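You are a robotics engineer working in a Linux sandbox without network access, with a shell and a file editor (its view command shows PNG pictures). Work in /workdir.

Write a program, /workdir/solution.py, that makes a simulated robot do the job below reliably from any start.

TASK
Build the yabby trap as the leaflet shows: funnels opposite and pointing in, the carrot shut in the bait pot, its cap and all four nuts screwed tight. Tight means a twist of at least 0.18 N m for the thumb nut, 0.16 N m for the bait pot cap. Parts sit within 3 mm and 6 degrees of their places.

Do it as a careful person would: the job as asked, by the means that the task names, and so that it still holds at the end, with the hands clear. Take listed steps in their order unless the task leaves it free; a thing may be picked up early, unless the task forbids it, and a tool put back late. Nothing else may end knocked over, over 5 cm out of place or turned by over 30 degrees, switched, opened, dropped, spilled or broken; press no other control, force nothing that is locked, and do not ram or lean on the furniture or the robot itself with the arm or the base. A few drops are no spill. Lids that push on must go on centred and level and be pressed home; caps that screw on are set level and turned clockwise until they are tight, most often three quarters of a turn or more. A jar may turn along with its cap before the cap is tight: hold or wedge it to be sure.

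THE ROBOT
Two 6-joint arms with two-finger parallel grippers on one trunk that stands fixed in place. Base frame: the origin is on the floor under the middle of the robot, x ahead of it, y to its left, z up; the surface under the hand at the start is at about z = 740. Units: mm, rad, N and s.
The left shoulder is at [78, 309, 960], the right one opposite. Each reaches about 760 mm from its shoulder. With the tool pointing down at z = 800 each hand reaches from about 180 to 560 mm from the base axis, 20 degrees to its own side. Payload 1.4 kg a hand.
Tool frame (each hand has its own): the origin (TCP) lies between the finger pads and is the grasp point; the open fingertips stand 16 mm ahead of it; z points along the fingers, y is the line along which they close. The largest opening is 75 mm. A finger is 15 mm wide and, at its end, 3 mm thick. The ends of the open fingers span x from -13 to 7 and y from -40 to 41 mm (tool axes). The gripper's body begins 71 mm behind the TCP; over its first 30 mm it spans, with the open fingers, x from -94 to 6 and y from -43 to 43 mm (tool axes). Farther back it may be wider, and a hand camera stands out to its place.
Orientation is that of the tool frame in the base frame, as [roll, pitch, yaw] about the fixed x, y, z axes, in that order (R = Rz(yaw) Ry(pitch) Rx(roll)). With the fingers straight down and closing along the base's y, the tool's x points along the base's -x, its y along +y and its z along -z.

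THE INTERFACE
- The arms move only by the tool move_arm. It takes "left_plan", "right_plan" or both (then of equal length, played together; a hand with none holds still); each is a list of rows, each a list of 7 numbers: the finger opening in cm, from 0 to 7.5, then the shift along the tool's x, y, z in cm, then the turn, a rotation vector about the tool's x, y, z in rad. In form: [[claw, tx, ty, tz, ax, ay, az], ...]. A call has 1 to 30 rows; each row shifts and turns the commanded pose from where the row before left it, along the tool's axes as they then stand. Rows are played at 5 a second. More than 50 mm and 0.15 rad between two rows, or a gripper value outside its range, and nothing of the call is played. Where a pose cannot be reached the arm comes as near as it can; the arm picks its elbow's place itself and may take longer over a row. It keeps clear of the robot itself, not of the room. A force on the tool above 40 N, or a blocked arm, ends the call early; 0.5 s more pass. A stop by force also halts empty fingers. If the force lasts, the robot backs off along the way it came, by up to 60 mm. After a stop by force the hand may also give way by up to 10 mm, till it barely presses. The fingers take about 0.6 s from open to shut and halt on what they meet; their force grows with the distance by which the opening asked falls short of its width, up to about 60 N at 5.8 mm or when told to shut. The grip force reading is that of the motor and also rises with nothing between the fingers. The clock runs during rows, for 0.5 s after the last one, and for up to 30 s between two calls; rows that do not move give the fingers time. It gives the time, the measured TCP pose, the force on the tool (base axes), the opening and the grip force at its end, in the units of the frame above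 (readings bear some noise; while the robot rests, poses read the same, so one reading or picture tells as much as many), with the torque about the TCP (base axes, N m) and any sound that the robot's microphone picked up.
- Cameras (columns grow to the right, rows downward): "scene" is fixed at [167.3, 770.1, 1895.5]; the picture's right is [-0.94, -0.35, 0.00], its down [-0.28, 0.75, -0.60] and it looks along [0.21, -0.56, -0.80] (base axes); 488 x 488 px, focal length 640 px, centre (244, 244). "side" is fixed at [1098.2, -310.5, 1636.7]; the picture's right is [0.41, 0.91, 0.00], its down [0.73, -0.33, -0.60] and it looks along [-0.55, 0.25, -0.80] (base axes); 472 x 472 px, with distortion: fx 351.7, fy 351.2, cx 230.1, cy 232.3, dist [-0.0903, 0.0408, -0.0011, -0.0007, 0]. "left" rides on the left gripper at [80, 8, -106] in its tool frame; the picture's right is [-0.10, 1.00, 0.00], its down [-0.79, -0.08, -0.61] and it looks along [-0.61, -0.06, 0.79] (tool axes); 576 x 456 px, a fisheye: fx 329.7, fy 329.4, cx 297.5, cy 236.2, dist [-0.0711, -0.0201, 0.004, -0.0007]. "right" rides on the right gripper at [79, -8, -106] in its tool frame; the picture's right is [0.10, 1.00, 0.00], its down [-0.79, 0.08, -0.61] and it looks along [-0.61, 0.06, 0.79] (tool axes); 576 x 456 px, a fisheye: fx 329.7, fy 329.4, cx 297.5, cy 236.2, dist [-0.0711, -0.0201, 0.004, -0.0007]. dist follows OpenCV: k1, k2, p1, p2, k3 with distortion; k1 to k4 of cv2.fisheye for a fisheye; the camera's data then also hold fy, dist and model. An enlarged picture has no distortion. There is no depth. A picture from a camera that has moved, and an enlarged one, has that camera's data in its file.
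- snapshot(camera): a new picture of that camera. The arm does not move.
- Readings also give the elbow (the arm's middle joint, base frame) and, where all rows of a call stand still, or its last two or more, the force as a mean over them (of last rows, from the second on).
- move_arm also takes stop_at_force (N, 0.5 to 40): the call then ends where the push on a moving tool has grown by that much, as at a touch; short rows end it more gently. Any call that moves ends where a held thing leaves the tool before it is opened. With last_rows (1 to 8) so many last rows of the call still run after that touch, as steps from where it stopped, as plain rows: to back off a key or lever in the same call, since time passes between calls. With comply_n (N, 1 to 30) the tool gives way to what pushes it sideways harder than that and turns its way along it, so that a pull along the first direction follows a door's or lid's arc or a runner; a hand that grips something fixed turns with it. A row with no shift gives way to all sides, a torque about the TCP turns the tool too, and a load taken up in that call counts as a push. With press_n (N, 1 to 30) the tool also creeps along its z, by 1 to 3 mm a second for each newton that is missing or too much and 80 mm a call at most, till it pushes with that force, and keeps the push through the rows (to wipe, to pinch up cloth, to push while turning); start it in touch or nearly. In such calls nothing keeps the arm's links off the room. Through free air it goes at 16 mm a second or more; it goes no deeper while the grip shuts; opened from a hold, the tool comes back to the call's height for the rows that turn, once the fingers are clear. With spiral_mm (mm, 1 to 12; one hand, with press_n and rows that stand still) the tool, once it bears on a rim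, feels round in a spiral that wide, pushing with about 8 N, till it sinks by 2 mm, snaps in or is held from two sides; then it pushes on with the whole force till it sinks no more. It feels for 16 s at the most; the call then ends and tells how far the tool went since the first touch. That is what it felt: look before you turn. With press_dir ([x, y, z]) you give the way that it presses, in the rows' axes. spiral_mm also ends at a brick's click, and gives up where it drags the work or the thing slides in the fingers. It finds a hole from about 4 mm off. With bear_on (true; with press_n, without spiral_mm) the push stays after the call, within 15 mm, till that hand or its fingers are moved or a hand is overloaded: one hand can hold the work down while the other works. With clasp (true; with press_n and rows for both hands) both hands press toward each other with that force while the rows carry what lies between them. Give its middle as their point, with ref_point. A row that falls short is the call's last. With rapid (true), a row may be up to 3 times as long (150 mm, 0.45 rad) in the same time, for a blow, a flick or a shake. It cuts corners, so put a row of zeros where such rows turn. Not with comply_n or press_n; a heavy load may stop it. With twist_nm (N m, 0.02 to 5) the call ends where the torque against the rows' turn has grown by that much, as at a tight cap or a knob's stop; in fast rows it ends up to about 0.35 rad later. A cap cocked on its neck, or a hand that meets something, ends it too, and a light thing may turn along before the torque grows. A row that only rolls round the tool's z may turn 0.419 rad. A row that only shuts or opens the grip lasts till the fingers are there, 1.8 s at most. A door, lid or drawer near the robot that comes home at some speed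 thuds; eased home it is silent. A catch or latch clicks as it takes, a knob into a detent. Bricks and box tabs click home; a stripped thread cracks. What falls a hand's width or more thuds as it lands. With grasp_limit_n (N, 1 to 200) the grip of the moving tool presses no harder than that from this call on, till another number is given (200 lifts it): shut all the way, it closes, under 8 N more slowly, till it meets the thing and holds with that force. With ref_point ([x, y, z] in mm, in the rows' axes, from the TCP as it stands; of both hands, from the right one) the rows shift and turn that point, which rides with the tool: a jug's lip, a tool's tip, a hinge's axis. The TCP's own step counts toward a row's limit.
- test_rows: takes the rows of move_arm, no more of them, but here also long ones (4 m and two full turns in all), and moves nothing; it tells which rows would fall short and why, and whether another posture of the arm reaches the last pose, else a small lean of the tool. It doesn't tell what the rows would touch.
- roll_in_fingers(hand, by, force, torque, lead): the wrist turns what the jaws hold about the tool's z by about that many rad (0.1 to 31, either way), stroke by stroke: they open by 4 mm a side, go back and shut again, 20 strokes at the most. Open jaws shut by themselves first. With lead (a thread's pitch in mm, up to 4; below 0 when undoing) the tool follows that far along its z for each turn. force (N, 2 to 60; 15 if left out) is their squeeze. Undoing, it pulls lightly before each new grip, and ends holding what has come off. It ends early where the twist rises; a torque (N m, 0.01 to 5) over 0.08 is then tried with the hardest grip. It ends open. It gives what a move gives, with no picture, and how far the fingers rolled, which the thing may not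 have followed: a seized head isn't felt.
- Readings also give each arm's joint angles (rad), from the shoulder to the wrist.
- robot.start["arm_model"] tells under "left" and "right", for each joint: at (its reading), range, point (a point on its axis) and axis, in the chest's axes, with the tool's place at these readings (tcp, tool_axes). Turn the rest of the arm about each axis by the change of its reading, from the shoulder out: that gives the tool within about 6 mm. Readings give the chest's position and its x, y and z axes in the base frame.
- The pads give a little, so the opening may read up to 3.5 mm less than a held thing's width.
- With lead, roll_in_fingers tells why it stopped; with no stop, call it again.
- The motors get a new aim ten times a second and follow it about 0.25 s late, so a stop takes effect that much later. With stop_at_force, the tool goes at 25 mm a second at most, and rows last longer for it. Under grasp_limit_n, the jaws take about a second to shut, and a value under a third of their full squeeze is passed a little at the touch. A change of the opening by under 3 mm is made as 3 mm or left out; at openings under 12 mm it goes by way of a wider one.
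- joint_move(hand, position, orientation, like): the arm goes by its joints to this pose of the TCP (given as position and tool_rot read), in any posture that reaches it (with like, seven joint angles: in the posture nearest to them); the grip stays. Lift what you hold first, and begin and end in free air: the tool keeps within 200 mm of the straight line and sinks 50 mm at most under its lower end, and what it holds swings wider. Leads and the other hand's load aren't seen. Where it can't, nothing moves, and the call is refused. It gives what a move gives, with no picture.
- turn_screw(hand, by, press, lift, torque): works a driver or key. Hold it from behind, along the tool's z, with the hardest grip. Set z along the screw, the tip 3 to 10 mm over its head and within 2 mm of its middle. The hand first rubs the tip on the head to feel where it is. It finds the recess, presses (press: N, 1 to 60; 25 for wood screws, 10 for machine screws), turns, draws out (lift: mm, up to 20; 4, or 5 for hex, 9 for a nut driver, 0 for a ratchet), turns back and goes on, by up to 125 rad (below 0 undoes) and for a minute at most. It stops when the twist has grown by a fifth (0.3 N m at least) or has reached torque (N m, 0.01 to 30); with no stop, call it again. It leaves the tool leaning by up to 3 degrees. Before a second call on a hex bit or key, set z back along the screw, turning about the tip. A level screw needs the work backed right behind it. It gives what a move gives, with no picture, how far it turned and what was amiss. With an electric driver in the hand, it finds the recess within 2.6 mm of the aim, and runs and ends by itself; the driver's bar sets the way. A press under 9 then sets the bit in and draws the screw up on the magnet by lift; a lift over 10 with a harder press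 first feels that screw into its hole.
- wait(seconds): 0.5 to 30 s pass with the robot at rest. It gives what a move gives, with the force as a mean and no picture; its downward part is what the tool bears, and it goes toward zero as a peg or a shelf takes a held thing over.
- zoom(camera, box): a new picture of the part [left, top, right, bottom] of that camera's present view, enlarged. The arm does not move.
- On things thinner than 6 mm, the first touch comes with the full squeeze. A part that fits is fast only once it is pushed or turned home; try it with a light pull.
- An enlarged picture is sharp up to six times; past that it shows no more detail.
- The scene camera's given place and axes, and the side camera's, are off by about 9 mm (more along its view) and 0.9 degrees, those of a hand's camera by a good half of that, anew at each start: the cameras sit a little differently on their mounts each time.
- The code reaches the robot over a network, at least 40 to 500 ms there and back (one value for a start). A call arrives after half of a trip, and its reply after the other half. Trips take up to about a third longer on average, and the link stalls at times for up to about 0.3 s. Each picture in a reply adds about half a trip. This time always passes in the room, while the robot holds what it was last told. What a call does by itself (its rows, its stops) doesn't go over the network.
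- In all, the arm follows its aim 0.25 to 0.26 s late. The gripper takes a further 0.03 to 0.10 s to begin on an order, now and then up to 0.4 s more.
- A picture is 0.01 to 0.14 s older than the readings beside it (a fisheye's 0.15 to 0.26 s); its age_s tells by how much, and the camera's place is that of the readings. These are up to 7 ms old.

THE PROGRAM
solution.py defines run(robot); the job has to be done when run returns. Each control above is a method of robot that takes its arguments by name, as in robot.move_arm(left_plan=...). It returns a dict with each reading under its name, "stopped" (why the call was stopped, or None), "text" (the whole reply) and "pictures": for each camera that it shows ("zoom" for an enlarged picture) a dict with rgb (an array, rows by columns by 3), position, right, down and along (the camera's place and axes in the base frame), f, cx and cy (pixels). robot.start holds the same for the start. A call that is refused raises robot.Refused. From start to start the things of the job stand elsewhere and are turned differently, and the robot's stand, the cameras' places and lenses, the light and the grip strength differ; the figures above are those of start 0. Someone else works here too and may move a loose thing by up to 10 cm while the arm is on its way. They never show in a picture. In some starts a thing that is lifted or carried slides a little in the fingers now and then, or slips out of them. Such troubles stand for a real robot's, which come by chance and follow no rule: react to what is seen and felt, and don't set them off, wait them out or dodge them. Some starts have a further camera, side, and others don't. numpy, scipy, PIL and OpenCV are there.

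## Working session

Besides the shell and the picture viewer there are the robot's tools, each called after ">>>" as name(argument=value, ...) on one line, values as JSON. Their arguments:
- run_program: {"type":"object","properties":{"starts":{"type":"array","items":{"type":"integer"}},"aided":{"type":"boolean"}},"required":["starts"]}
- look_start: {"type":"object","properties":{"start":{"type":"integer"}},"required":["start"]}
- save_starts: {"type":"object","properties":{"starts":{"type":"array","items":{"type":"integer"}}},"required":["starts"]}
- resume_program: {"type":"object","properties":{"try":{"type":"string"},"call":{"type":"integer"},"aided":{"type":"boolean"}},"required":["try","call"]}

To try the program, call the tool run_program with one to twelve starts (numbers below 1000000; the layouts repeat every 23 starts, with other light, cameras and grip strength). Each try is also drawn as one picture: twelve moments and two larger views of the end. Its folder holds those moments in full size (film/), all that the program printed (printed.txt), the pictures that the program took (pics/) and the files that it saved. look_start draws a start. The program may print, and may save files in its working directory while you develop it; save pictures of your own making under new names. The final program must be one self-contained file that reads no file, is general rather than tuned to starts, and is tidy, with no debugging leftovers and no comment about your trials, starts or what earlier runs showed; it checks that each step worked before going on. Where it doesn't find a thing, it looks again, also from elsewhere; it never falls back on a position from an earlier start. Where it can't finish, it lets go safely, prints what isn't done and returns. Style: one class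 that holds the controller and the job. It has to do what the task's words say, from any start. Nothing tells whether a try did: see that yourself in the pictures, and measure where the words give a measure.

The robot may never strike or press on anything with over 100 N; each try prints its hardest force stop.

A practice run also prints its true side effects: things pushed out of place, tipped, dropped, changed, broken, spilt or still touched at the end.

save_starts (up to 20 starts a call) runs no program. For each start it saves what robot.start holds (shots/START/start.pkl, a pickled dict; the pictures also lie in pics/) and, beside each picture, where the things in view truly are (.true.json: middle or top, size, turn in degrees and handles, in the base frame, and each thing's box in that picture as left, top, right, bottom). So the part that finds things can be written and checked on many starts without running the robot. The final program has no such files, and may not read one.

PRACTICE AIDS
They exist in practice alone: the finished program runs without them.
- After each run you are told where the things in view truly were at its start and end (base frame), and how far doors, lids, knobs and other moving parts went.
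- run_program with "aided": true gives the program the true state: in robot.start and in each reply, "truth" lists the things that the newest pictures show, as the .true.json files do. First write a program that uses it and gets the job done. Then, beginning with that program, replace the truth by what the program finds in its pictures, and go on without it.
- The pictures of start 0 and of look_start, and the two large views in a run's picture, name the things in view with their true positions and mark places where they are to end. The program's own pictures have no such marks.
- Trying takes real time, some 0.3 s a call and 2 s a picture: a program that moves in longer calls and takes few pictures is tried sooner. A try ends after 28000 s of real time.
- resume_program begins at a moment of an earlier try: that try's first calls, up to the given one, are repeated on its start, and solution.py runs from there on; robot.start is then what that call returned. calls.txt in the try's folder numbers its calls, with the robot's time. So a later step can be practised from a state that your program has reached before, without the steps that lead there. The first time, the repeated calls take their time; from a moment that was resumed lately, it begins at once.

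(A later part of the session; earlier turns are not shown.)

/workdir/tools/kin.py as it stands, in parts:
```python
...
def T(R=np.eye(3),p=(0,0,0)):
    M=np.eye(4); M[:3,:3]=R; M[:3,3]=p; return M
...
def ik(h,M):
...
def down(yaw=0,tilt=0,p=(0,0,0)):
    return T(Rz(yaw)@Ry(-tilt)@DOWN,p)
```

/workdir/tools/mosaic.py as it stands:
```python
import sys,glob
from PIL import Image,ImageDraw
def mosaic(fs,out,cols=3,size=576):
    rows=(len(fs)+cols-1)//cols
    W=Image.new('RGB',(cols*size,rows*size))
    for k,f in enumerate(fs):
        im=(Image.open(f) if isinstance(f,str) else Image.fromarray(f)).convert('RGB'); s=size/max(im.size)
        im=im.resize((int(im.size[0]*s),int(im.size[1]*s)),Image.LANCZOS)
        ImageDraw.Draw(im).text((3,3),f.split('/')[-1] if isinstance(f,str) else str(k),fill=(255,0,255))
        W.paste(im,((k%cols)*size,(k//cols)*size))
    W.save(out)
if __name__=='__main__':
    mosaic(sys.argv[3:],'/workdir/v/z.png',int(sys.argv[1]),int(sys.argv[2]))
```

View /workdir/v/z.png

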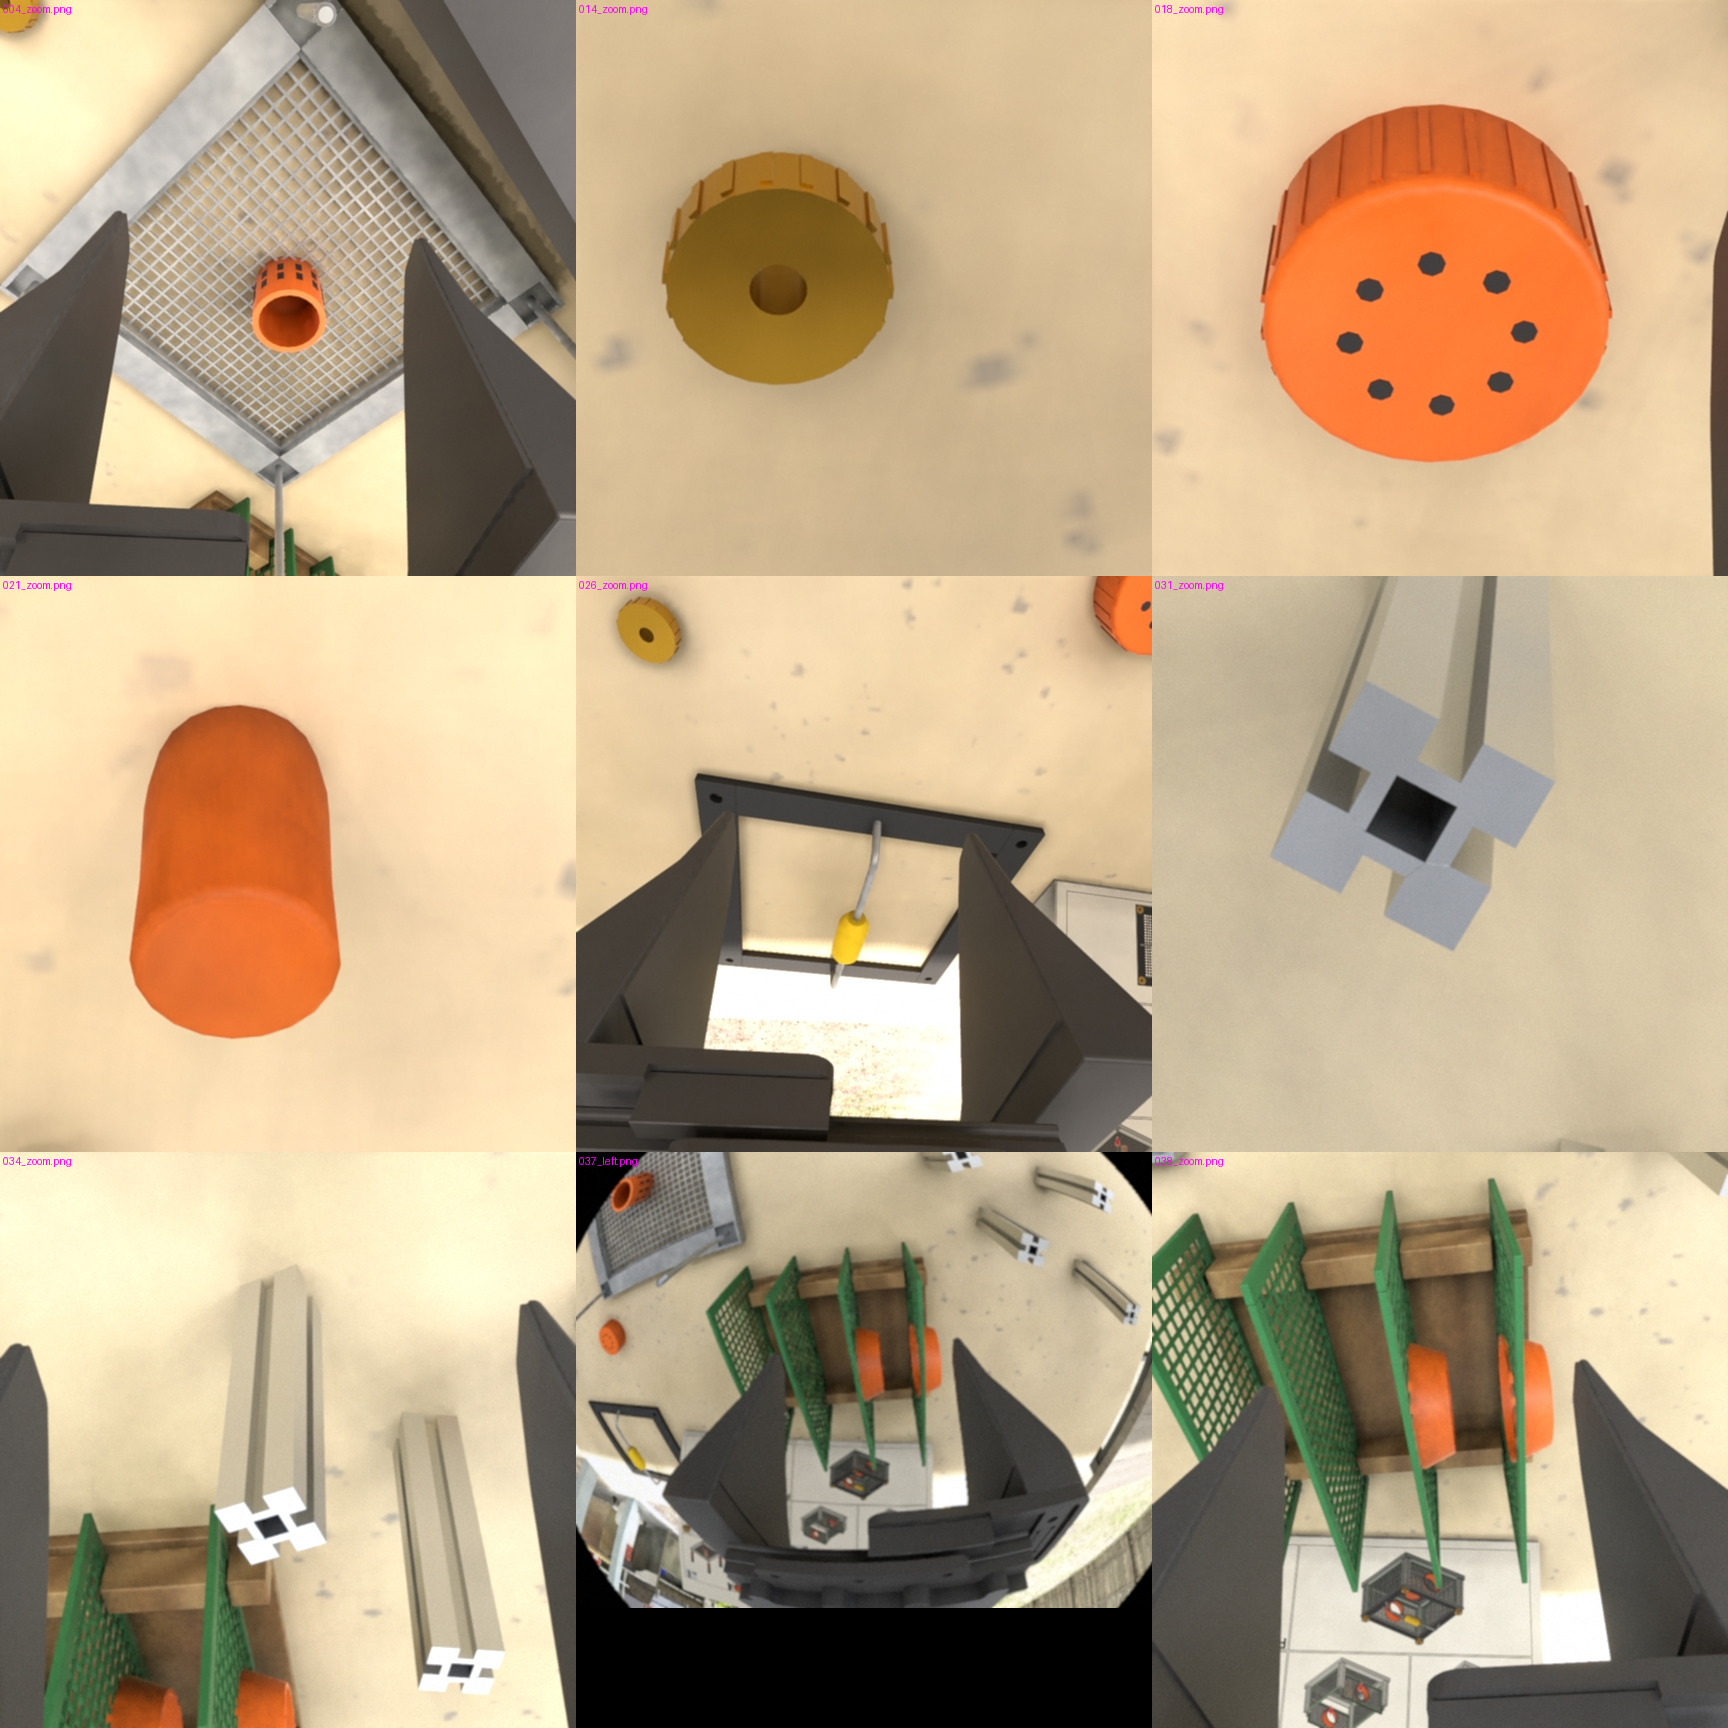

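```bash
cd /workdir; cat > tools/bf1.py <<'E'
from kin import *
import math
def ikf(h,R,p):
    return ik(h,T(R,p))
def wall_opts(h,c,yaw):
    """best margin for a wall at centre c whose funnel points to tool +y at tool yaw"""
    best=(-9,)
    for tilt in (-15,0,10,20,30,40):
        for off in (-50,-25,0,25,50):
            m=9
            for z in (864+105-10+8,864+50):
                M=down(yaw,math.radians(tilt),[c[0]+off*math.cos(yaw),c[1]+off*math.sin(yaw),z])
                m=min(m,ik(h,M)[1])
                if m<best[0]: break
            if m>best[0]: best=(round(m,2),tilt,off)
    return best
for bx,by in ((315,-35),(315,0),(315,40),(330,-35),(340,0),(340,60),(350,-60),(320,100)):
  for yaw in (-30,-20,-10,0,10,20,30,45):
    a=math.radians(yaw); out=[]
    for k in range(4):
        d=a+k*np.pi/2; c=np.array([bx,by])+112*np.array([math.cos(d),math.sin(d)])
        out.append(wall_opts('left',c,d+np.pi/2))
    rods=[np.array([bx,by])+158.4*np.array([math.cos(a+np.pi/4+k*np.pi/2),math.sin(a+np.pi/4+k*np.pi/2)]) for k in range(4)]
    rr=[(round(np.hypot(*(r-[60,300]))),round(np.hypot(*(r-[60,-300])))) for r in rods]
    print(bx,by,yaw,'minx',round(min(r[0] for r in rods)),'far/near',out[0],out[2],'left/right',out[1],out[3],'rod',max(min(r) for r in rr),sum(r[1]<450 for r in rr))
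E
cd tools; python3 bf1.py
```

```text
315 -35 -30 minx 162 far/near (np.float64(-0.2), -15, 0) (np.float64(0.69), 40, 50) left/right (np.float64(-0.89), -15, 50) (np.float64(0.84), 40, -25) rod 503 2
315 -35 -20 minx 171 far/near (np.float64(-0.02), -15, 50) (np.float64(0.84), 40, 50) left/right (np.float64(-0.61), -15, 50) (np.float64(0.7), 40, -25) rod 480 2
315 -35 -10 minx 185 far/near (np.float64(0.13), -15, 50) (np.float64(0.95), 40, 50) left/right (np.float64(-0.31), -15, 50) (np.float64(0.51), 40, -25) rod 456 3
315 -35 0 minx 203 far/near (np.float64(-0.02), -15, 50) (np.float64(1.02), 40, 50) left/right (np.float64(-0.02), -15, 50) (np.float64(0.27), 40, -50) rod 429 3
315 -35 10 minx 185 far/near (np.float64(-0.19), -15, 50) (np.float64(1.05), 40, 50) left/right (np.float64(0.27), -15, 50) (np.float64(-0.06), 40, 0) rod 422 3
315 -35 20 minx 171 far/near (np.float64(-0.37), -15, 50) (np.float64(1.07), 40, 25) left/right (np.float64(0.35), -15, 25) (np.float64(-0.28), 40, 0) rod 445 3
315 -35 30 minx 162 far/near (np.float64(-0.57), -15, 50) (np.float64(1.05), 40, 0) left/right (np.float64(0.35), -15, -50) (np.float64(-0.43), 40, 50) rod 465 2
315 -35 45 minx 157 far/near (np.float64(-0.89), -15, 50) (np.float64(0.99), 40, -25) left/right (np.float64(0.4), 40, 50) (np.float64(-0.42), -15, -50) rod 491 2
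315 0 -30 minx 162 far/near (np.float64(-0.2), -15, -50) (np.float64(0.64), 40, 50) left/right (np.float64(-1.0), -15, 50) (np.float64(0.89), 40, 0) rod 483 2
315 0 -20 minx 171 far/near (np.float64(0.06), -15, 50) (np.float64(0.81), 40, 50) left/right (np.float64(-0.71), -15, 50) (np.float64(0.78), 40, 0) rod 462 2
315 0 -10 minx 185 far/near (np.float64(0.21), -15, 50) (np.float64(0.88), 40, 50) left/right (np.float64(-0.41), -15, 50) (np.float64(0.63), 40, 0) rod 438 2
315 0 0 minx 203 far/near (np.float64(0.05), -15, 50) (np.float64(0.91), 40, 50) left/right (np.float64(-0.09), -15, 50) (np.float64(0.46), 40, 0) rod 412 3
315 0 10 minx 185 far/near (np.float64(-0.11), -15, 50) (np.float64(0.96), 40, 50) left/right (np.float64(0.21), -15, 50) (np.float64(0.24), 40, 0) rod 438 3
315 0 20 minx 171 far/near (np.float64(-0.28), -15, 50) (np.float64(1.03), 40, 50) left/right (np.float64(0.37), -15, 25) (np.float64(-0.06), 40, 25) rod 462 2
315 0 30 minx 162 far/near (np.float64(-0.47), -15, 50) (np.float64(1.06), 40, 50) left/right (np.float64(0.36), -15, -50) (np.float64(-0.18), 40, 50) rod 483 2
315 0 45 minx 157 far/near (np.float64(-0.79), -15, 50) (np.float64(1.02), 40, 0) left/right (np.float64(0.35), 30, 50) (np.float64(-0.24), -15, -50) rod 511 2
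315 40 -30 minx 162 far/near (np.float64(0.02), -15, -50) (np.float64(0.56), 40, 50) left/right (np.float64(-1.02), -15, 50) (np.float64(0.95), 40, 25) rod 463 2
315 40 -20 minx 171 far/near (np.float64(0.13), -15, -25) (np.float64(0.74), 40, 50) left/right (np.float64(-0.86), -15, 50) (np.float64(0.85), 40, 25) rod 443 2
315 40 -10 minx 185 far/near (np.float64(0.24), -15, 25) (np.float64(0.77), 40, 50) left/right (np.float64(-0.54), -15, 50) (np.float64(0.74), 40, 25) rod 420 2
315 40 0 minx 203 far/near (np.float64(0.15), -15, 50) (np.float64(0.78), 40, 50) left/right (np.float64(-0.21), -15, 50) (np.float64(0.61), 40, 50) rod 432 2
315 40 10 minx 185 far/near (np.float64(-0.0), -15, 50) (np.float64(0.83), 40, 50) left/right (np.float64(0.12), -15, 50) (np.float64(0.46), 40, 50) rod 458 2
315 40 20 minx 171 far/near (np.float64(-0.17), -15, 50) (np.float64(0.89), 40, 50) left/right (np.float64(0.34), -15, 50) (np.float64(0.28), 40, 50) rod 483 2
315 40 30 minx 162 far/near (np.float64(-0.35), -15, 50) (np.float64(0.96), 40, 50) left/right (np.float64(0.36), -15, -25) (np.float64(0.09), 40, 50) rod 506 2
315 40 45 minx 157 far/near (np.float64(-0.65), -15, 50) (np.float64(1.03), 40, 50) left/right (np.float64(0.3), 20, 50) (np.float64(-0.17), -15, -50) rod 488 2
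330 -35 -30 minx 177 far/near (np.float64(-0.28), -15, 50) (np.float64(0.66), 40, 50) left/right (np.float64(-0.93), -15, 50) (np.float64(0.86), 40, -50) rod 515 2
330 -35 -20 minx 186 far/near (np.float64(-0.16), -15, -25) (np.float64(0.82), 40, 50) left/right (np.float64(-0.65), -15, 50) (np.float64(0.71), 40, -25) rod 493 2
330 -35 -10 minx 200 far/near (np.float64(0.12), -15, 50) (np.float64(0.93), 40, 50) left/right (np.float64(-0.36), -15, 50) (np.float64(0.52), 40, -50) rod 468 3
330 -35 0 minx 218 far/near (np.float64(-0.01), -15, 50) (np.float64(1.01), 40, 50) left/right (np.float64(-0.07), -15, 50) (np.float64(0.25), 40, -50) rod 442 3
330 -35 10 minx 200 far/near (np.float64(-0.17), -15, 50) (np.float64(1.04), 40, 50) left/right (np.float64(0.21), -15, 50) (np.float64(-0.08), 40, -25) rod 436 3
330 -35 20 minx 186 far/near (np.float64(-0.35), -15, 50) (np.float64(1.07), 40, 25) left/right (np.float64(0.36), -15, 25) (np.float64(-0.33), 40, 0) rod 459 2
330 -35 30 minx 177 far/near (np.float64(-0.55), -15, 50) (np.float64(1.07), 40, 0) left/right (np.float64(0.35), -15, -50) (np.float64(-0.49), 40, 50) rod 479 2
330 -35 45 minx 172 far/near (np.float64(-0.87), -15, 50) (np.float64(1.01), 40, -50) left/right (np.float64(0.36), 40, 50) (np.float64(-0.52), -15, -50) rod 504 2
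340 0 -30 minx 187 far/near (np.float64(-0.21), -15, -25) (np.float64(0.59), 40, 50) left/right (np.float64(-1.05), -15, 50) (np.float64(0.91), 40, -25) rod 505 2
340 0 -20 minx 196 far/near (np.float64(-0.12), -15, 50) (np.float64(0.77), 40, 50) left/right (np.float64(-0.78), -15, 50) (np.float64(0.8), 40, -25) rod 483 2
340 0 -10 minx 210 far/near (np.float64(0.13), -15, 50) (np.float64(0.9), 40, 50) left/right (np.float64(-0.49), -15, 50) (np.float64(0.65), 40, 0) rod 460 2
340 0 0 minx 228 far/near (np.float64(0.08), -15, 50) (np.float64(0.97), 40, 50) left/right (np.float64(-0.18), -15, 50) (np.float64(0.46), 40, -25) rod 435 3
340 0 10 minx 210 far/near (np.float64(-0.08), -15, 50) (np.float64(1.01), 40, 50) left/right (np.float64(0.11), -15, 50) (np.float64(0.2), 40, -25) rod 460 2
340 0 20 minx 196 far/near (np.float64(-0.26), -15, 50) (np.float64(1.06), 40, 50) left/right (np.float64(0.36), -15, 50) (np.float64(-0.08), 40, 25) rod 483 2
340 0 30 minx 187 far/near (np.float64(-0.44), -15, 50) (np.float64(1.06), 40, 25) left/right (np.float64(0.37), -15, -25) (np.float64(-0.26), 40, 25) rod 505 2
340 0 45 minx 182 far/near (np.float64(-0.75), -15, 50) (np.float64(1.03), 40, 0) left/right (np.float64(0.31), 20, 50) (np.float64(-0.37), -15, -50) rod 531 2
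340 60 -30 minx 187 far/near (np.float64(-0.08), -15, -50) (np.float64(0.46), 40, 50) left/right (np.float64(-0.9), -15, 50) (np.float64(0.98), 40, 25) rod 477 2
340 60 -20 minx 196 far/near (np.float64(0.05), -15, -50) (np.float64(0.65), 40, 50) left/right (np.float64(-1.0), -15, 50) (np.float64(0.9), 40, 0) rod 458 2
340 60 -10 minx 210 far/near (np.float64(0.17), -15, 0) (np.float64(0.78), 40, 50) left/right (np.float64(-0.7), -15, 50) (np.float64(0.79), 40, 25) rod 437 2
340 60 0 minx 228 far/near (np.float64(0.22), -15, 50) (np.float64(0.79), 40, 50) left/right (np.float64(-0.37), -15, 50) (np.float64(0.67), 40, 50) rod 464 1
340 60 10 minx 210 far/near (np.float64(0.07), -15, 50) (np.float64(0.82), 40, 50) left/right (np.float64(-0.04), -15, 50) (np.float64(0.52), 40, 50) rod 490 1
340 60 20 minx 196 far/near (np.float64(-0.09), -15, 50) (np.float64(0.87), 40, 50) left/right (np.float64(0.27), -15, 50) (np.float64(0.35), 40, 50) rod 515 2
340 60 30 minx 187 far/near (np.float64(-0.26), -15, 50) (np.float64(0.94), 40, 50) left/right (np.float64(0.34), -15, 25) (np.float64(0.17), 40, 50) rod 516 2
340 60 45 minx 182 far/near (np.float64(-0.55), -15, 50) (np.float64(1.05), 40, 50) left/right (np.float64(0.33), -15, -50) (np.float64(-0.25), 30, 50) rod 500 2
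350 -60 -30 minx 197 far/near (np.float64(-0.55), -15, 50) (np.float64(0.64), 40, 50) left/right (np.float64(-0.91), -15, 50) (np.float64(0.83), 40, -50) rod 525 2
350 -60 -20 minx 206 far/near (np.float64(-0.29), -15, 50) (np.float64(0.8), 40, 50) left/right (np.float64(-0.64), -15, 50) (np.float64(0.64), 40, -50) rod 523 3
350 -60 -10 minx 220 far/near (np.float64(-0.14), -15, 25) (np.float64(0.91), 40, 50) left/right (np.float64(-0.36), -15, 50) (np.float64(0.32), 40, -50) rod 499 3
350 -60 0 minx 238 far/near (np.float64(-0.04), -15, 50) (np.float64(0.98), 40, 25) left/right (np.float64(-0.08), -15, 50) (np.float64(-0.0), 40, -50) rod 472 3
350 -60 10 minx 220 far/near (np.float64(-0.21), -15, 50) (np.float64(1.04), 40, 0) left/right (np.float64(0.19), -15, 50) (np.float64(-0.32), 40, -50) rod 445 3
350 -60 20 minx 206 far/near (np.float64(-0.39), -15, 50) (np.float64(1.06), 40, 0) left/right (np.float64(0.35), -15, 25) (np.float64(-0.61), 40, 0) rod 467 2
350 -60 30 minx 197 far/near (np.float64(-0.58), -15, 50) (np.float64(1.06), 40, -25) left/right (np.float64(0.33), -15, -50) (np.float64(-0.78), 40, 50) rod 486 2
350 -60 45 minx 192 far/near (np.float64(-0.9), -15, 50) (np.float64(0.99), 40, -50) left/right (np.float64(0.34), 40, 50) (np.float64(-0.81), -15, -50) rod 509 2
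320 100 -30 minx 167 far/near (np.float64(0.11), -15, -50) (np.float64(0.37), 30, 50) left/right (np.float64(-0.75), -15, 50) (np.float64(1.01), 40, 50) rod 443 2
320 100 -20 minx 176 far/near (np.float64(0.18), -15, -50) (np.float64(0.57), 40, 50) left/right (np.float64(-1.01), -15, 50) (np.float64(0.94), 40, 50) rod 425 2
320 100 -10 minx 190 far/near (np.float64(0.25), -15, -25) (np.float64(0.65), 40, 50) left/right (np.float64(-0.84), -15, 50) (np.float64(0.86), 40, 50) rod 443 2
320 100 0 minx 208 far/near (np.float64(0.3), -15, 50) (np.float64(0.72), 30, 50) left/right (np.float64(-0.48), -15, 50) (np.float64(0.76), 40, 50) rod 470 1
320 100 10 minx 190 far/near (np.float64(0.17), -15, 50) (np.float64(0.78), 30, 50) left/right (np.float64(-0.11), -15, 50) (np.float64(0.64), 40, 50) rod 486 1
320 100 20 minx 176 far/near (np.float64(0.02), -15, 50) (np.float64(0.82), 30, 50) left/right (np.float64(0.24), -15, 50) (np.float64(0.5), 40, 50) rod 484 1
320 100 30 minx 167 far/near (np.float64(-0.14), -15, 50) (np.float64(0.84), 30, 50) left/right (np.float64(0.31), -15, 25) (np.float64(0.35), 40, 50) rod 478 1
320 100 45 minx 162 far/near (np.float64(-0.42), -15, 50) (np.float64(0.89), 40, 50) left/right (np.float64(0.32), -15, -50) (np.float64(0.12), 40, 50) rod 464 2
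```

```bash
cd /workdir; cat tools/f2.py; cd tools; timeout 300 python3 f2.py | tail -30; python3 -c "
import pickle,json
s=pickle.load(open('../shots/22/start.pkl','rb')); print({k:v for k,v in s.items() if k not in ('pictures','text','arm_model')}); print({k:v for k,v in s['pictures']['left'].items() if k!='rgb'})
import glob
print([ (t['name'],t.get('centre')) for t in json.load(open(glob.glob('../shots/0/pics/*scene.true.json')[0]))['things']] if 0 else open(glob.glob('../shots/0/pics/*scene.true.json')[0]).read()[:1500])"
```

```text
from edge0 import *
from mosaic import mosaic
ZS=[15.9,5,-12,-25,-40,-52,-62]
g0=dict(xf=7.5,zt=15,y0=2.5,y1=3.5,y2=6.5,y3=12,y4=18.5,y5=24,y6=25.5,xb=-6,yb=0,yc=2,zc=-25,sl=0)
def edges(g,gap):
    out=[]
    for s in (-1,1):
        P=[[g['xf']+g['sl']*(16-z)/80,s*(gap/2+g['y%d'%i]),g['zt'] if i==0 else z] for i,z in enumerate(ZS)]
        out+=[segn(a,b,5) for a,b in zip(P,P[1:])]
        a=[g['xf'],s*(gap/2+g['yb']),g['zt']]
        out.append(segn(a,P[0],2))
        if gap>20:
            b=[g['xb'],s*(gap/2+g['yb']),g['zt']]
            out+=[segn(a,b,5),segn(b,[-50,s*(gap/2+g['yc']),g['zc']],14)]
    return np.vstack(out)
V=[]
def prep(p):
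    p=dict(p); p['cx']-=.5; p['cy']-=.5; p['F']=feat(p['rgb']); return p
for i in range(26):
    s=pickle.load(open(f'../shots/{i}/start.pkl','rb'))
    if i in (1,2,5): L=pickle.load(open(f'../runs/008_start{i}/log.pkl','rb'))
    for h in SIDE:
        ps=[(prep(s['pictures'][h]),75)]
        if i in (1,2,5): ps+=[(prep(l['pic']),l['r'][h+'_finger_gap']) for l in L if l['tag'][:4]=='fing' and l['cam']==h]
        V.append(dict(h=h,i=i,ps=ps,x=np.zeros(6)))
g=dict(g0); free=list(g0); pr=np.array([.007]*3+[3.5]*3)
cam=lambda v,x:CAM[v['h']]@T(rot(x[:3]),x[3:])
for v in V:
    p=v['ps'][0][0]; E=edges(g,75); uv=project(p,E[:,:3],CAM[v['h']]); G=cv2.GaussianBlur(p['F'][...,0],(0,0),1); G=np.hypot(cv2.Sobel(G,-1,1,0),cv2.Sobel(G,-1,0,1))**.5
    j=uv.round().astype(int); sc=[(G[j[:,1]+b,j[:,0]+a].sum(),a,b) for a in range(-25,26) for b in range(-25,26)]; _,a,b=max(sc); v['x'][3:5]=-np.array([a,b])*.37
for it in range(22):
    sched=(10,5) if it<4 else (6,3) if it<9 else (4,1.5)
    Hs=np.eye(len(free))*.02; bs=np.zeros(len(free)); st=[]; rs=[]
    for v in V:
        JC,JG,D,W=[],[],[],[]
        for p,gap in v['ps']:
            E=edges(g,gap); C=cam(v,v['x']); uv,n=proj(p,C,E); d,w=match(p['F'],uv,n,*sched); w=w/(1+(d/(sched[1]*.5))**2)*((uv>4)&(uv<np.array(p['rgb'].shape[1::-1])-5)).all(1)
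            f=lambda C,E:((project(p,E[:,:3],C)-uv)*n).sum(1)
            JC.append(np.array([f(cam(v,v['x']+e),E)/1e-4 for e in np.eye(6)*1e-4]).T); JG.append(np.array([f(C,edges({**g,k:g[k]+1e-3},gap))/1e-3 for k in free]).T); D.append(d); W.append(w*2)
        Jc,Jg,d,w=map(np.concatenate,(JC,JG,D,W)); rs.append(np.median(np.abs(d)))
        A=np.linalg.inv(Jc.T@(w[:,None]*Jc)+np.diag(pr**-2.)); Bm=Jc.T@(w[:,None]*Jg); bc=Jc.T@(w*d)-v['x']/pr**2
        Hs+=Jg.T@(w[:,None]*Jg)-Bm.T@A@Bm; bs+=Jg.T@(w*d)-Bm.T@A@bc; st.append((A,Bm,bc))
    dg=np.linalg.solve(Hs,bs)*(it>1)
    for k,x in zip(free,dg): g[k]+=x
    for v,(A,Bm,bc) in zip(V,st): v['x']=v['x']+A@(bc-Bm@dg)
print({k:round(float(x),2) for k,x in g.items()}); print(np.array(rs))
X=np.array([v['x'] for v in V])*[1000,1000,1000,1,1,1]; print(X[::2].mean(0),X[1::2].mean(0),X.std(0)); print(X[38:40], X[2:6],X[10:12])
mosaic([draw(p,project(p,edges(g,gap)[:,:3],cam(v,v['x']))) for v,k in ((V[10],2),(V[11],6),(V[38],0),(V[45],0)) for p,gap in [v['ps'][k]]],'../v/z.png',2,700)
{'xf': 7.87, 'zt': 14.87, 'y0': 1.75, 'y1': 3.44, 'y2': 6.34, 'y3': 11.63, 'y4': 17.79, 'y5': 22.43, 'y6': 22.71, 'xb': -5.36, 'yb': -0.81, 'yc': 1.94, 'zc': -33.2, 'sl': 0.89}
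[0.19 0.14 0.5  0.53 0.49 0.43 0.19 0.16 0.13 0.18 0.51 0.5  0.16 0.2  0.17 0.16 0.15 0.13 0.15 0.21 0.2  0.2  0.19 0.18 1.01 0.15 0.2  0.17 0.6  0.14 0.19 0.2  0.2  0.13 0.15 0.19 0.19 0.24 0.17
 0.11 0.14 0.23 0.18 0.19 0.16 0.17 0.24 0.18 0.17 0.19 0.2  0.18]
[-0.16  0.32 -2.37  0.61 -0.84  0.33] [ 1.23  0.37 -0.4  -0.33 -1.5   2.54] [5.41 5.05 6.29 2.73 3.18 5.62]
[[ 2.34  3.92 -2.69  2.93  1.04  7.2 ]
 [ 3.87  7.41  0.89  2.87  0.99  9.66]] [[  8.18   6.02  -9.87  -1.17  -2.49  -7.35]
 [ -5.01   6.39  -0.97  -1.98  -1.19   4.31]
 [ -0.64  -3.96 -13.81   1.35   4.75   1.89]
 [  3.34   0.09  -3.32  -0.89  -1.35  -3.41]] [[ 11.03  -1.39  -0.12   1.84   0.71   2.59]
 [  5.49 -10.39 -12.44   0.38   1.41   4.36]]
{'stopped': None, 'time': 0.0, 'left_position': [299.6, 403.8, 1013.8], 'left_tool_rot': [3.135, -0.002, -3.138], 'left_force': [-0.9, 0.0, -0.7], 'left_ft_torque': [0.02, 0.01, 0.0], 'left_finger_gap': 75.0, 'left_grip_force': 0.1, 'left_joint angles': [-0.347, 0.12, 0.0, 1.564, 1.457, 1.578, -0.342], 'left_elbow': [108.9, 318.1, 1222.0], 'right_position': [271.3, 13.6, 959.0], 'right_tool_rot': [3.134, -0.004, -3.138], 'right_force': [0.5, -0.8, 0.1], 'right_ft_torque': [0.04, 0.03, -0.01], 'right_finger_gap': 75.0, 'right_grip_force': 0.1, 'right_joint angles': [0.885, 0.522, 0.0, 1.248, 1.368, 1.564, 0.88], 'right_elbow': [156.0, -182.9, 1189.0], 'chest position': [-0.1, -0.2, 959.8], 'chest axes': [[1.0, 0.0, 0.0], [0.0, 1.0, 0.0], [0.0, 0.0, 1.0]]}
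{'position': array([ 220.2,  410.4, 1120.2]), 'right': array([0.0927, 0.9957, 0.007 ]), 'down': array([ 0.789 , -0.0777,  0.6094]), 'along': array([ 0.6073, -0.0509, -0.7929]), 'f': 329.7, 'cx': 297.5, 'cy': 236.2, 'fy': 329.4, 'dist': array([-0.0711, -0.0201,  0.004 , -0.0007]), 'model': 'fisheye', 'age_s': 0.225}
{"time_s": 0.0, "things": [{"name": "yabby trap base", "centre": [588.0, -44.0, 811.0], "size": [254.0, 254.0, 142.0], "yaw": -91.0, "tilt": 0, "foot_top_z": [740.0, 882.0], "box": [117, 137, 265, 286]}, {"name": "corner post", "centre": [363.0, 331.0, 796.0], "size": [22.0, 22.0, 112.0], "yaw": -104.0, "tilt": 0, "foot_top_z": [740.0, 852.0]}, {"name": "mesh wall", "centre": [550.0, 136.0, 800.0], "size": [210.0, 4.0, 105.0], "yaw": 4.0, "tilt": 2, "foot_top_z": [748.0, 853.0], "box": [124, 253, 227, 304]}, {"name": "corner post", "centre": [613.0, 405.0, 796.0], "size": [22.0, 22.0, 112.0], "yaw": -123.0, "tilt": 0, "foot_top_z": [740.0, 852.0], "box": [72, 365, 101, 406]}, {"name": "mesh wall", "centre": [546.0, 190.0, 800.0], "size": [210.0, 4.0, 105.0], "yaw": 4.0, "tilt": 2, "foot_top_z": [748.0, 853.0], "box": [114, 275, 218, 318]}, {"name": "corner post", "centre": [481.0, 392.0, 796.0], "size": [22.0, 22.0, 112.0], "yaw": -119.0, "tilt": 0, "foot_top_z": [740.0, 852.0], "box": [144, 386, 168, 422]}, {"name": "funnel wall", "centre": [541.0, 253.0, 800.0], "size": [210.0, 22.0, 105.0], "yaw": 4.0, "tilt": 2, "foot_top_z": [747.0, 853.0], "box": [103, 297, 191, 343]}, {"name": "corner post", "centre": [535.0, 365.0, 796.0], "size": [22.0, 22.0, 112.0], "yaw": -114.0, "tilt": 0, "foot_top_z": [740.0, 852.0], "box": [122, 359, 145, 400]}, {"name": "funnel wall", "centre": [537.0, 307.0, 800.0], "size": [210.0, 22.0, 105.0], "yaw": 4.0, "tilt": 2, "foot_top_z":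 [747.0, 85
```

```bash
cd /workdir; python3 tools/mosaic.py 2 640 shots/22/pics/000_scene.png shots/22/pics/000_side.png shots/22/pics/000_right.png shots/22/pics/000_left.png; cp v/z.png v/z1.png
```

```text
(no output)
```

View /workdir/v/z1.png

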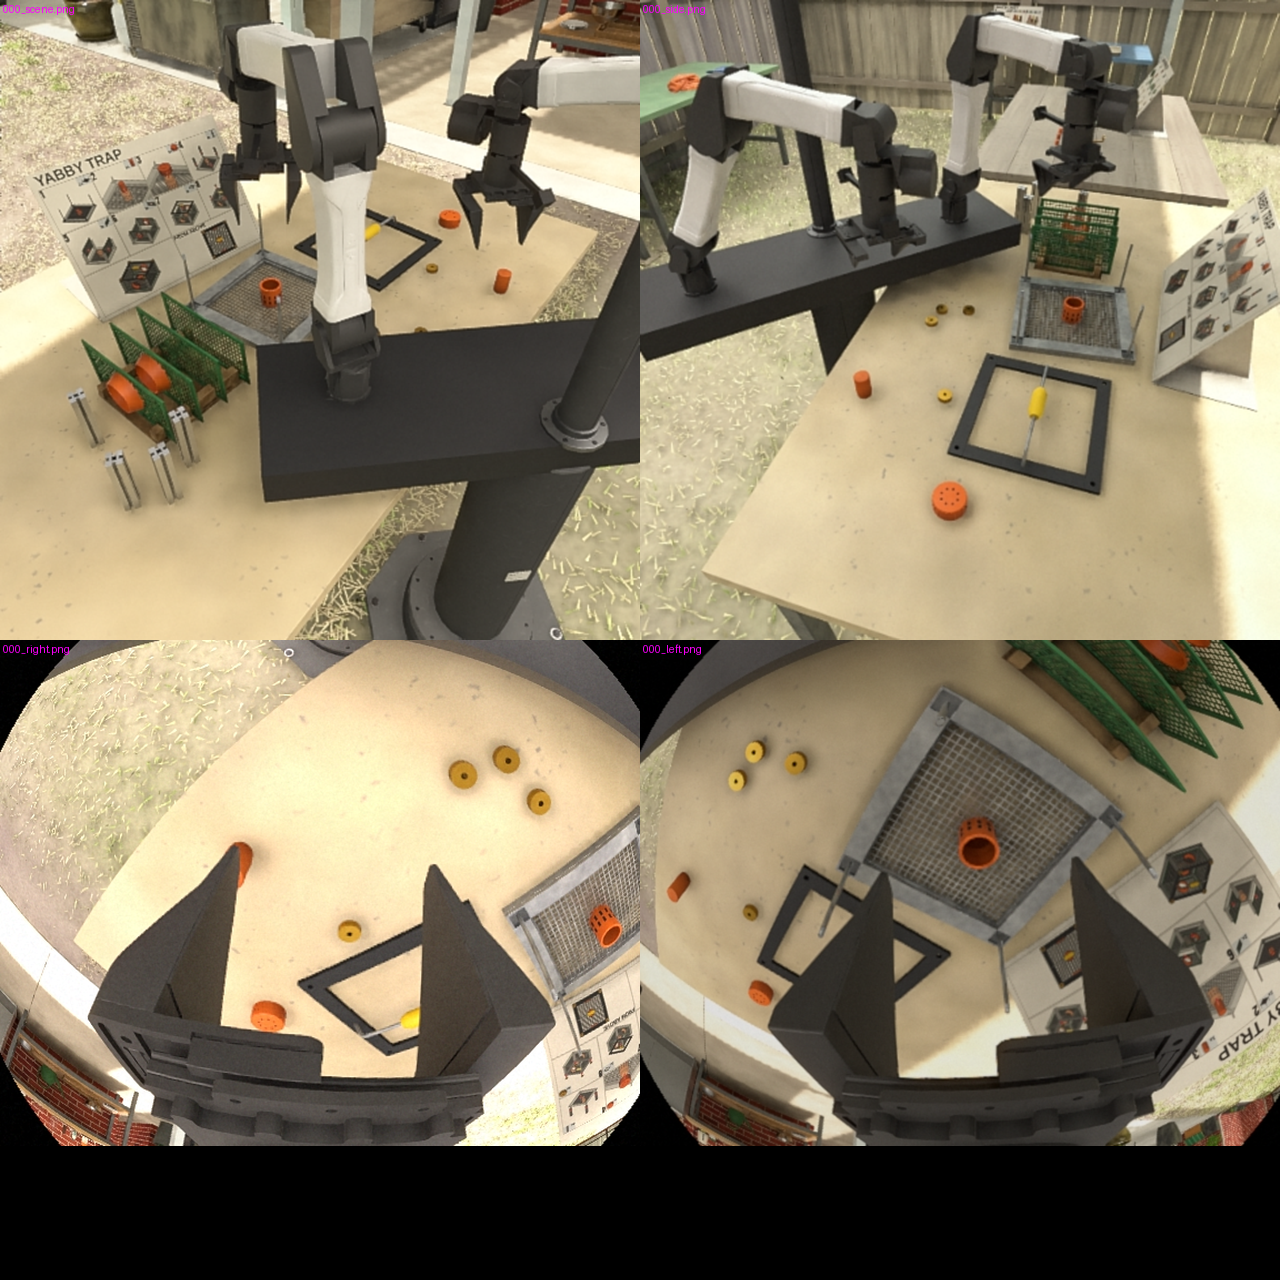

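```bash
mkdir -p /workdir/src; cd /workdir/src; cat > a_geometry.py <<'E'
"""Builds the yabby trap with two soft arms and the cameras on their hands.

One Kalman filter holds the errors of both arms, the mounts of the cameras and the place of
every part; it is fed by fitting edge models of the parts to pictures.  The base is drawn into
the reach of both arms.  Each part is then picked, measured in the hand, felt into its seat and
checked in a picture.  Lengths are in mm, angles in rad, forces in N.
"""
import heapq
import itertools
import math
from types import SimpleNamespace

import cv2
import numpy as np

PI = math.pi
TABLE = 740.0


# ------------------------------------------------------------------ rigid motions

def spin(axis, angle):
    """Pose(s) turned about the x (0), y (1) or z (2) axis."""
    angle = np.asarray(angle, float)
    pose = np.tile(np.eye(4), angle.shape + (1, 1))
    i, j = (axis + 1) % 3, (axis + 2) % 3
    pose[..., i, i] = pose[..., j, j] = np.cos(angle)
    pose[..., j, i] = np.sin(angle)
    pose[..., i, j] = -np.sin(angle)
    return pose


def shift(x=0.0, y=0.0, z=0.0):
    """Pose(s) shifted along the axes."""
    x, y, z = np.broadcast_arrays(x, y, z)
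    pose = np.tile(np.eye(4), x.shape + (1, 1))
    pose[..., 0, 3], pose[..., 1, 3], pose[..., 2, 3] = x, y, z
    return pose


def inverse(pose):
    return np.linalg.inv(pose)


def motion(vector):
    """The pose of a rotation vector and a shift."""
    pose = shift(*vector[3:])
    pose[:3, :3] = cv2.Rodrigues(np.array(vector[:3], float))[0]
    return pose


def twist(pose):
    """The rotation vector and the shift of a pose."""
    turn = pose[:3, :3]
    axis = np.array([turn[2, 1] - turn[1, 2], turn[0, 2] - turn[2, 0], turn[1, 0] - turn[0, 1]]) / 2
    sine = np.linalg.norm(axis)
    angle = math.atan2(sine, (np.trace(turn) - 1) / 2)
    axis = axis * angle / max(sine, 1e-12) if angle < 3 else cv2.Rodrigues(turn)[0].ravel()
    return np.r_[axis, pose[:3, 3]]


def adjoint(pose):
    """Carries a twist from a body's own axes into those that its pose is given in."""
    turn = pose[:3, :3]
    return np.block([[turn, np.zeros((3, 3))], [np.cross(pose[:3, 3], turn.T).T, turn]])


def carry(pose, points):
    """Points given in a body's axes, in the axes that its pose(s) is given in."""
    return np.asarray(points, float) @ np.swapaxes(pose[..., :3, :3], -1, -2) + pose[..., None, :3, 3]


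def heading(pose):
    return math.atan2(pose[1, 0], pose[0, 0])


def wrap(angle, period=2 * PI):
    return (angle + period / 2) % period - period / 2


def length(vectors):
    return np.sqrt((np.asarray(vectors) ** 2).sum(-1))


def on_table(x, y, yaw=0.0):
    return shift(x, y, TABLE) @ spin(2, yaw)


def between(start, goal, steps):
    """Poses on the straight way to a goal."""
    turn, way = twist(inverse(start) @ goal)[:3], goal[:3, 3] - start[:3, 3]
    return np.array([shift(*(way * part)) @ start @ motion(np.r_[turn * part, 0, 0, 0])
                     for part in np.arange(1, steps + 1) / steps])


# ------------------------------------------------------------------ the arms

SIDE = {"left": 1, "right": -1}
OTHER = {"left": "right", "right": "left"}
DOWN = spin(1, PI)
UPPER_ARM, FOREARM, FOREARM_BEND = 264.0, math.hypot(245, 60), math.atan2(60, 245)
FLANGE_TO_TOOL = np.array([44.0, 0.0, 166.3])
LOWEST = np.array([-2.583, -1.536, FOREARM_BEND + 0.15, -1.536, 0.035, -2.059])
HIGHEST = np.array([3.019, 2.059, 3.054, 1.536, 3.107, 2.059])
STIFFNESS = np.array([80.0, 80.0, 80.0, 10.0, 10.0, 10.0]) * 1000
FRICTION_LAG = np.array([5.0, 10.5, 5.0, 5.0, 6.0, 5.5]) / 1000
LINK_WEIGHTS = ((1, (0, 0, 130), 15.0), (2, (-50, 0, 120), 10.0), (3, (0, 0, 40), 4.5),
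                (4, (0, 0, 20), 4.0), (5, (0, 0, 70), 7.5))


def links(hand, joints):
    """Poses of the six links and of the tool."""
    side, q = SIDE[hand], np.moveaxis(np.asarray(joints, float), -1, 0)
    steps = (shift(60, 300 * side, 960) @ spin(2, -side * q[0]), shift(20) @ spin(1, q[1]),
             shift(z=UPPER_ARM) @ spin(1, q[2]), shift(-60, 0, 245) @ spin(1, q[3]),
             shift(z=74) @ spin(0, side * (PI / 2 - q[4])), spin(2, -side * q[5]), shift(*FLANGE_TO_TOOL))
    return list(itertools.accumulate(steps, np.matmul))


def solve(hand, tool):
    """Joint angles for tool pose(s), and how far they stay inside their limits."""
    side, turn = SIDE[hand], tool[..., :3, :3]
    wrist = tool[..., :3, 3] - turn @ FLANGE_TO_TOOL - [60, 300 * side, 960]
    bearing = np.arctan2(wrist[..., 1], wrist[..., 0])
    local = spin(2, -bearing)[..., :3, :3] @ turn
    pitch = wrap(np.arctan2(local[..., 0, 2], local[..., 2, 2]) - 2.5) + 2.5
    lean = -np.arcsin(np.clip(local[..., 1, 2], -1, 1))
    rest = (spin(0, -lean) @ spin(1, -pitch))[..., :3, :3] @ local
    roll = np.arctan2(rest[..., 1, 0], rest[..., 0, 0])
    out = length(wrist[..., :2]) - 20 - 74 * np.sin(pitch)
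    up = wrist[..., 2] - 74 * np.cos(pitch)
    cosine = (out ** 2 + up ** 2 - UPPER_ARM ** 2 - FOREARM ** 2) / (2 * UPPER_ARM * FOREARM)
    bend = np.arccos(np.clip(cosine, -1, 1))
    shoulder = np.arctan2(out, up) - np.arctan2(FOREARM * np.sin(bend), UPPER_ARM + FOREARM * np.cos(bend))
    elbow = bend + FOREARM_BEND
    joints = np.stack([-side * bearing, shoulder, elbow, pitch - shoulder - elbow,
                       PI / 2 - side * lean, -side * roll], -1)
    return joints, np.minimum(joints - LOWEST, HIGHEST - joints).min(-1)


def joint_twists(hand, frames):
    """Column by column, the twist that each joint gives to the tool, in the room's axes."""
    side = SIDE[hand]
    axes = np.array([sign * frame[:3, k] for frame, k, sign in
                     zip(frames, (2, 1, 1, 1, 0, 2), (-side, 1, 1, 1, -side, -side))])
    return np.vstack([axes.T, np.cross([frame[:3, 3] for frame in frames[:6]], axes).T])


def point_rates(twists, point):
    """How a point moves with each of the twists (3 rows)."""
    return np.cross(twists[:3].T, point).T + twists[3:]


def own_weight(hand, frames):
    """The torque of the arm's weight on each joint, in N m."""
    twists, torque = joint_twists(hand, frames), np.zeros(6)
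    for link, centre, weight in LINK_WEIGHTS:
        torque[:link + 1] -= weight * point_rates(twists, carry(frames[link], [centre])[0])[2, :link + 1]
    return torque / 1000


def chain(start, end, radius, spacing=None):
    """Balls (x, y, z, radius) along a line."""
    count = int(length(np.subtract(end, start)) / (spacing or radius)) + 2
    return np.c_[np.linspace(start, end, count), np.full(count, radius)]


FINGER_Z = np.array([14.9, 5.0, -12.0, -25.0, -40.0, -52.0, -62.0])
FINGER_THICKNESS = np.array([1.75, 3.44, 6.34, 11.63, 17.79, 22.43, 22.71])


def finger_balls():
    """Balls that fill the finger on the tool's +y side when the hand is shut."""
    rows = []
    for z, radius, back in ((12.5, 2.2, -6), (8, 2.4, -11), (3, 2.7, -16), (-3, 3, -21), (-10, 3.5, -28),
                            (-18, 5, -36), (-28, 7, -46), (-40, 9.5, -78), (-55, 12, -88)):
        rows.append(chain((8 - radius, radius - 0.6, z), (back + radius, radius - 0.6, z), radius, 2.4 * radius))
    return np.vstack(rows)


FINGER = finger_balls()
PALM = np.vstack([chain((x, -38, -86), (x, 38, -86), 17, 26) for x in (-10, -33, -56, -79)]
                 + [chain((-44, 0, -115), (-44, 0, -190), 36)])
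CAMERA = np.vstack([[[88, 8, -116, 21]], chain((80, 8, -120), (-20, 0, -135), 9, 16)])
ARM = ((1, chain((0, 0, 60), (0, 0, 264), 48)), (2, chain((-45, 0, 0), (-60, 0, 245), 46)),
       (3, np.array([[-45.0, 0, 74, 42], [0, 0, 74, 40]])))


def hand_balls(hand, gap):
    """Balls that fill a hand, in the tool's axes; the camera's come last."""
    finger = FINGER + [0, gap / 2, 0, 0]
    return np.vstack([finger, finger * [1, -1, 1, 1], PALM, CAMERA * [1, SIDE[hand], 1, 1]])


def carry_balls(pose, balls):
    centres = carry(pose, balls[:, :3])
    return np.concatenate([centres, np.broadcast_to(balls[:, 3:], centres.shape[:-1] + (1,))], -1)


def arm_balls(hand, joints, tool_balls):
    frames = links(hand, joints)
    return np.concatenate([carry_balls(frames[link], balls) for link, balls in ARM + ((6, tool_balls),)], -2)


# ------------------------------------------------------------------ shapes of the parts

SLABS = np.array([[1, 0, 0], [0, 1, 0], [0, 0, 1], [0.7071, 0.7071, 0], [0.7071, -0.7071, 0]])
ROD_SPAN, ROD_TOP, POST_HEIGHT, WALL_LENGTH, WALL_HEIGHT = 112.0, 142.0, 112.0, 210.0, 105.0
POT_TOP, SOCKET_FLOOR, RIM_THICKNESS, GRIP_HEIGHT = 46.2, 12.0, 6.0, 40.0
QUARTERS = spin(2, np.arange(4) * PI / 2)
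CORNERS = QUARTERS @ shift(ROD_SPAN, ROD_SPAN)


def block(low, high, pose=np.eye(4)):
    """A solid: its pose, and its half widths across the five SLABS."""
    half = np.subtract(high, low) / 2
    return pose @ shift(*np.add(low, half)), np.r_[half, [(half[0] + half[1]) * 0.7071] * 2]


def drum(radius, bottom, top, pose=np.eye(4)):
    return pose @ shift(z=(bottom + top) / 2), np.array([radius, radius, (top - bottom) / 2, radius, radius])


def circle(radius, count=24):
    angles = np.arange(count) * 2 * PI / count
    return np.c_[np.cos(angles), np.sin(angles)] * radius * (1 + (PI / count) ** 2 / 3)


def rectangle(half_x, half_y=None):
    return np.array([[1, 1], [-1, 1], [-1, -1], [1, -1]]) * [half_x, half_y or half_x]


def prism(outline, bottom, top, pose=np.eye(4), creases="", parts="tbv"):
    """Edges of a prism whose outline has the material on its left.

    An edge is five rows: its two ends, the normals of its two faces, and whether it also shows
    between two lit faces.  The letters name the top, the bottom and the upright edges.
    """
    edges, count = [], len(outline)
    along = np.roll(outline, -1, 0) - outline
    normals = np.c_[along[:, 1], -along[:, 0], np.zeros(count)] / length(along)[:, None]
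    for i in range(count):
        here, there = outline[i], outline[(i + 1) % count]
        for part, start, end, face in (("t", (*here, top), (*there, top), (0, 0, 1)),
                                       ("b", (*here, bottom), (*there, bottom), (0, 0, -1)),
                                       ("v", (*here, bottom), (*here, top), normals[i - 1])):
            hollow = part == "v" and np.cross(normals[i - 1], normals[i])[2] < 0
            if part in parts and not hollow:
                edges.append([*carry(pose, [start, end]), pose[:3, :3] @ normals[i], pose[:3, :3] @ face,
                              [part in creases] * 3])
    return edges


def shape(edges, solids, colour=None, weight=0.0):
    """The model of a part: edges to see it by, solids to keep clear of, and balls to carry it as."""
    balls = []
    for pose, half in solids:
        radius = min(max(half[:3].min(), 7.0), 14.0)
        axes = [np.linspace(-span, span, int(span / radius + 1.9)) for span in np.maximum(half[:3] - radius, 0)]
        centres = carry(pose, list(itertools.product(*axes)))
        balls.append(np.c_[centres, np.full(len(centres), radius)])
    return SimpleNamespace(edges=np.array(edges, float), solids=solids, colour=colour, weight=weight,
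                           balls=np.vstack(balls) if balls else np.zeros((0, 4)))


def base_shape():
    edges = (prism(rectangle(127), 0, 16, creases="t") + prism(rectangle(100)[::-1], 6, 16, creases="t", parts="t")
             + prism(circle(21.6), 22, POT_TOP, parts="tv")
             + prism(circle(17.6)[::-1], 6, POT_TOP, creases="t", parts="t"))
    solids = [drum(21.6, 0, POT_TOP), block((-100, -100, 0), (100, 100, 6))]
    for quarter, corner in zip(QUARTERS, CORNERS):
        edges += prism(circle(3, 12), 22, ROD_TOP - 1, corner, parts="v")
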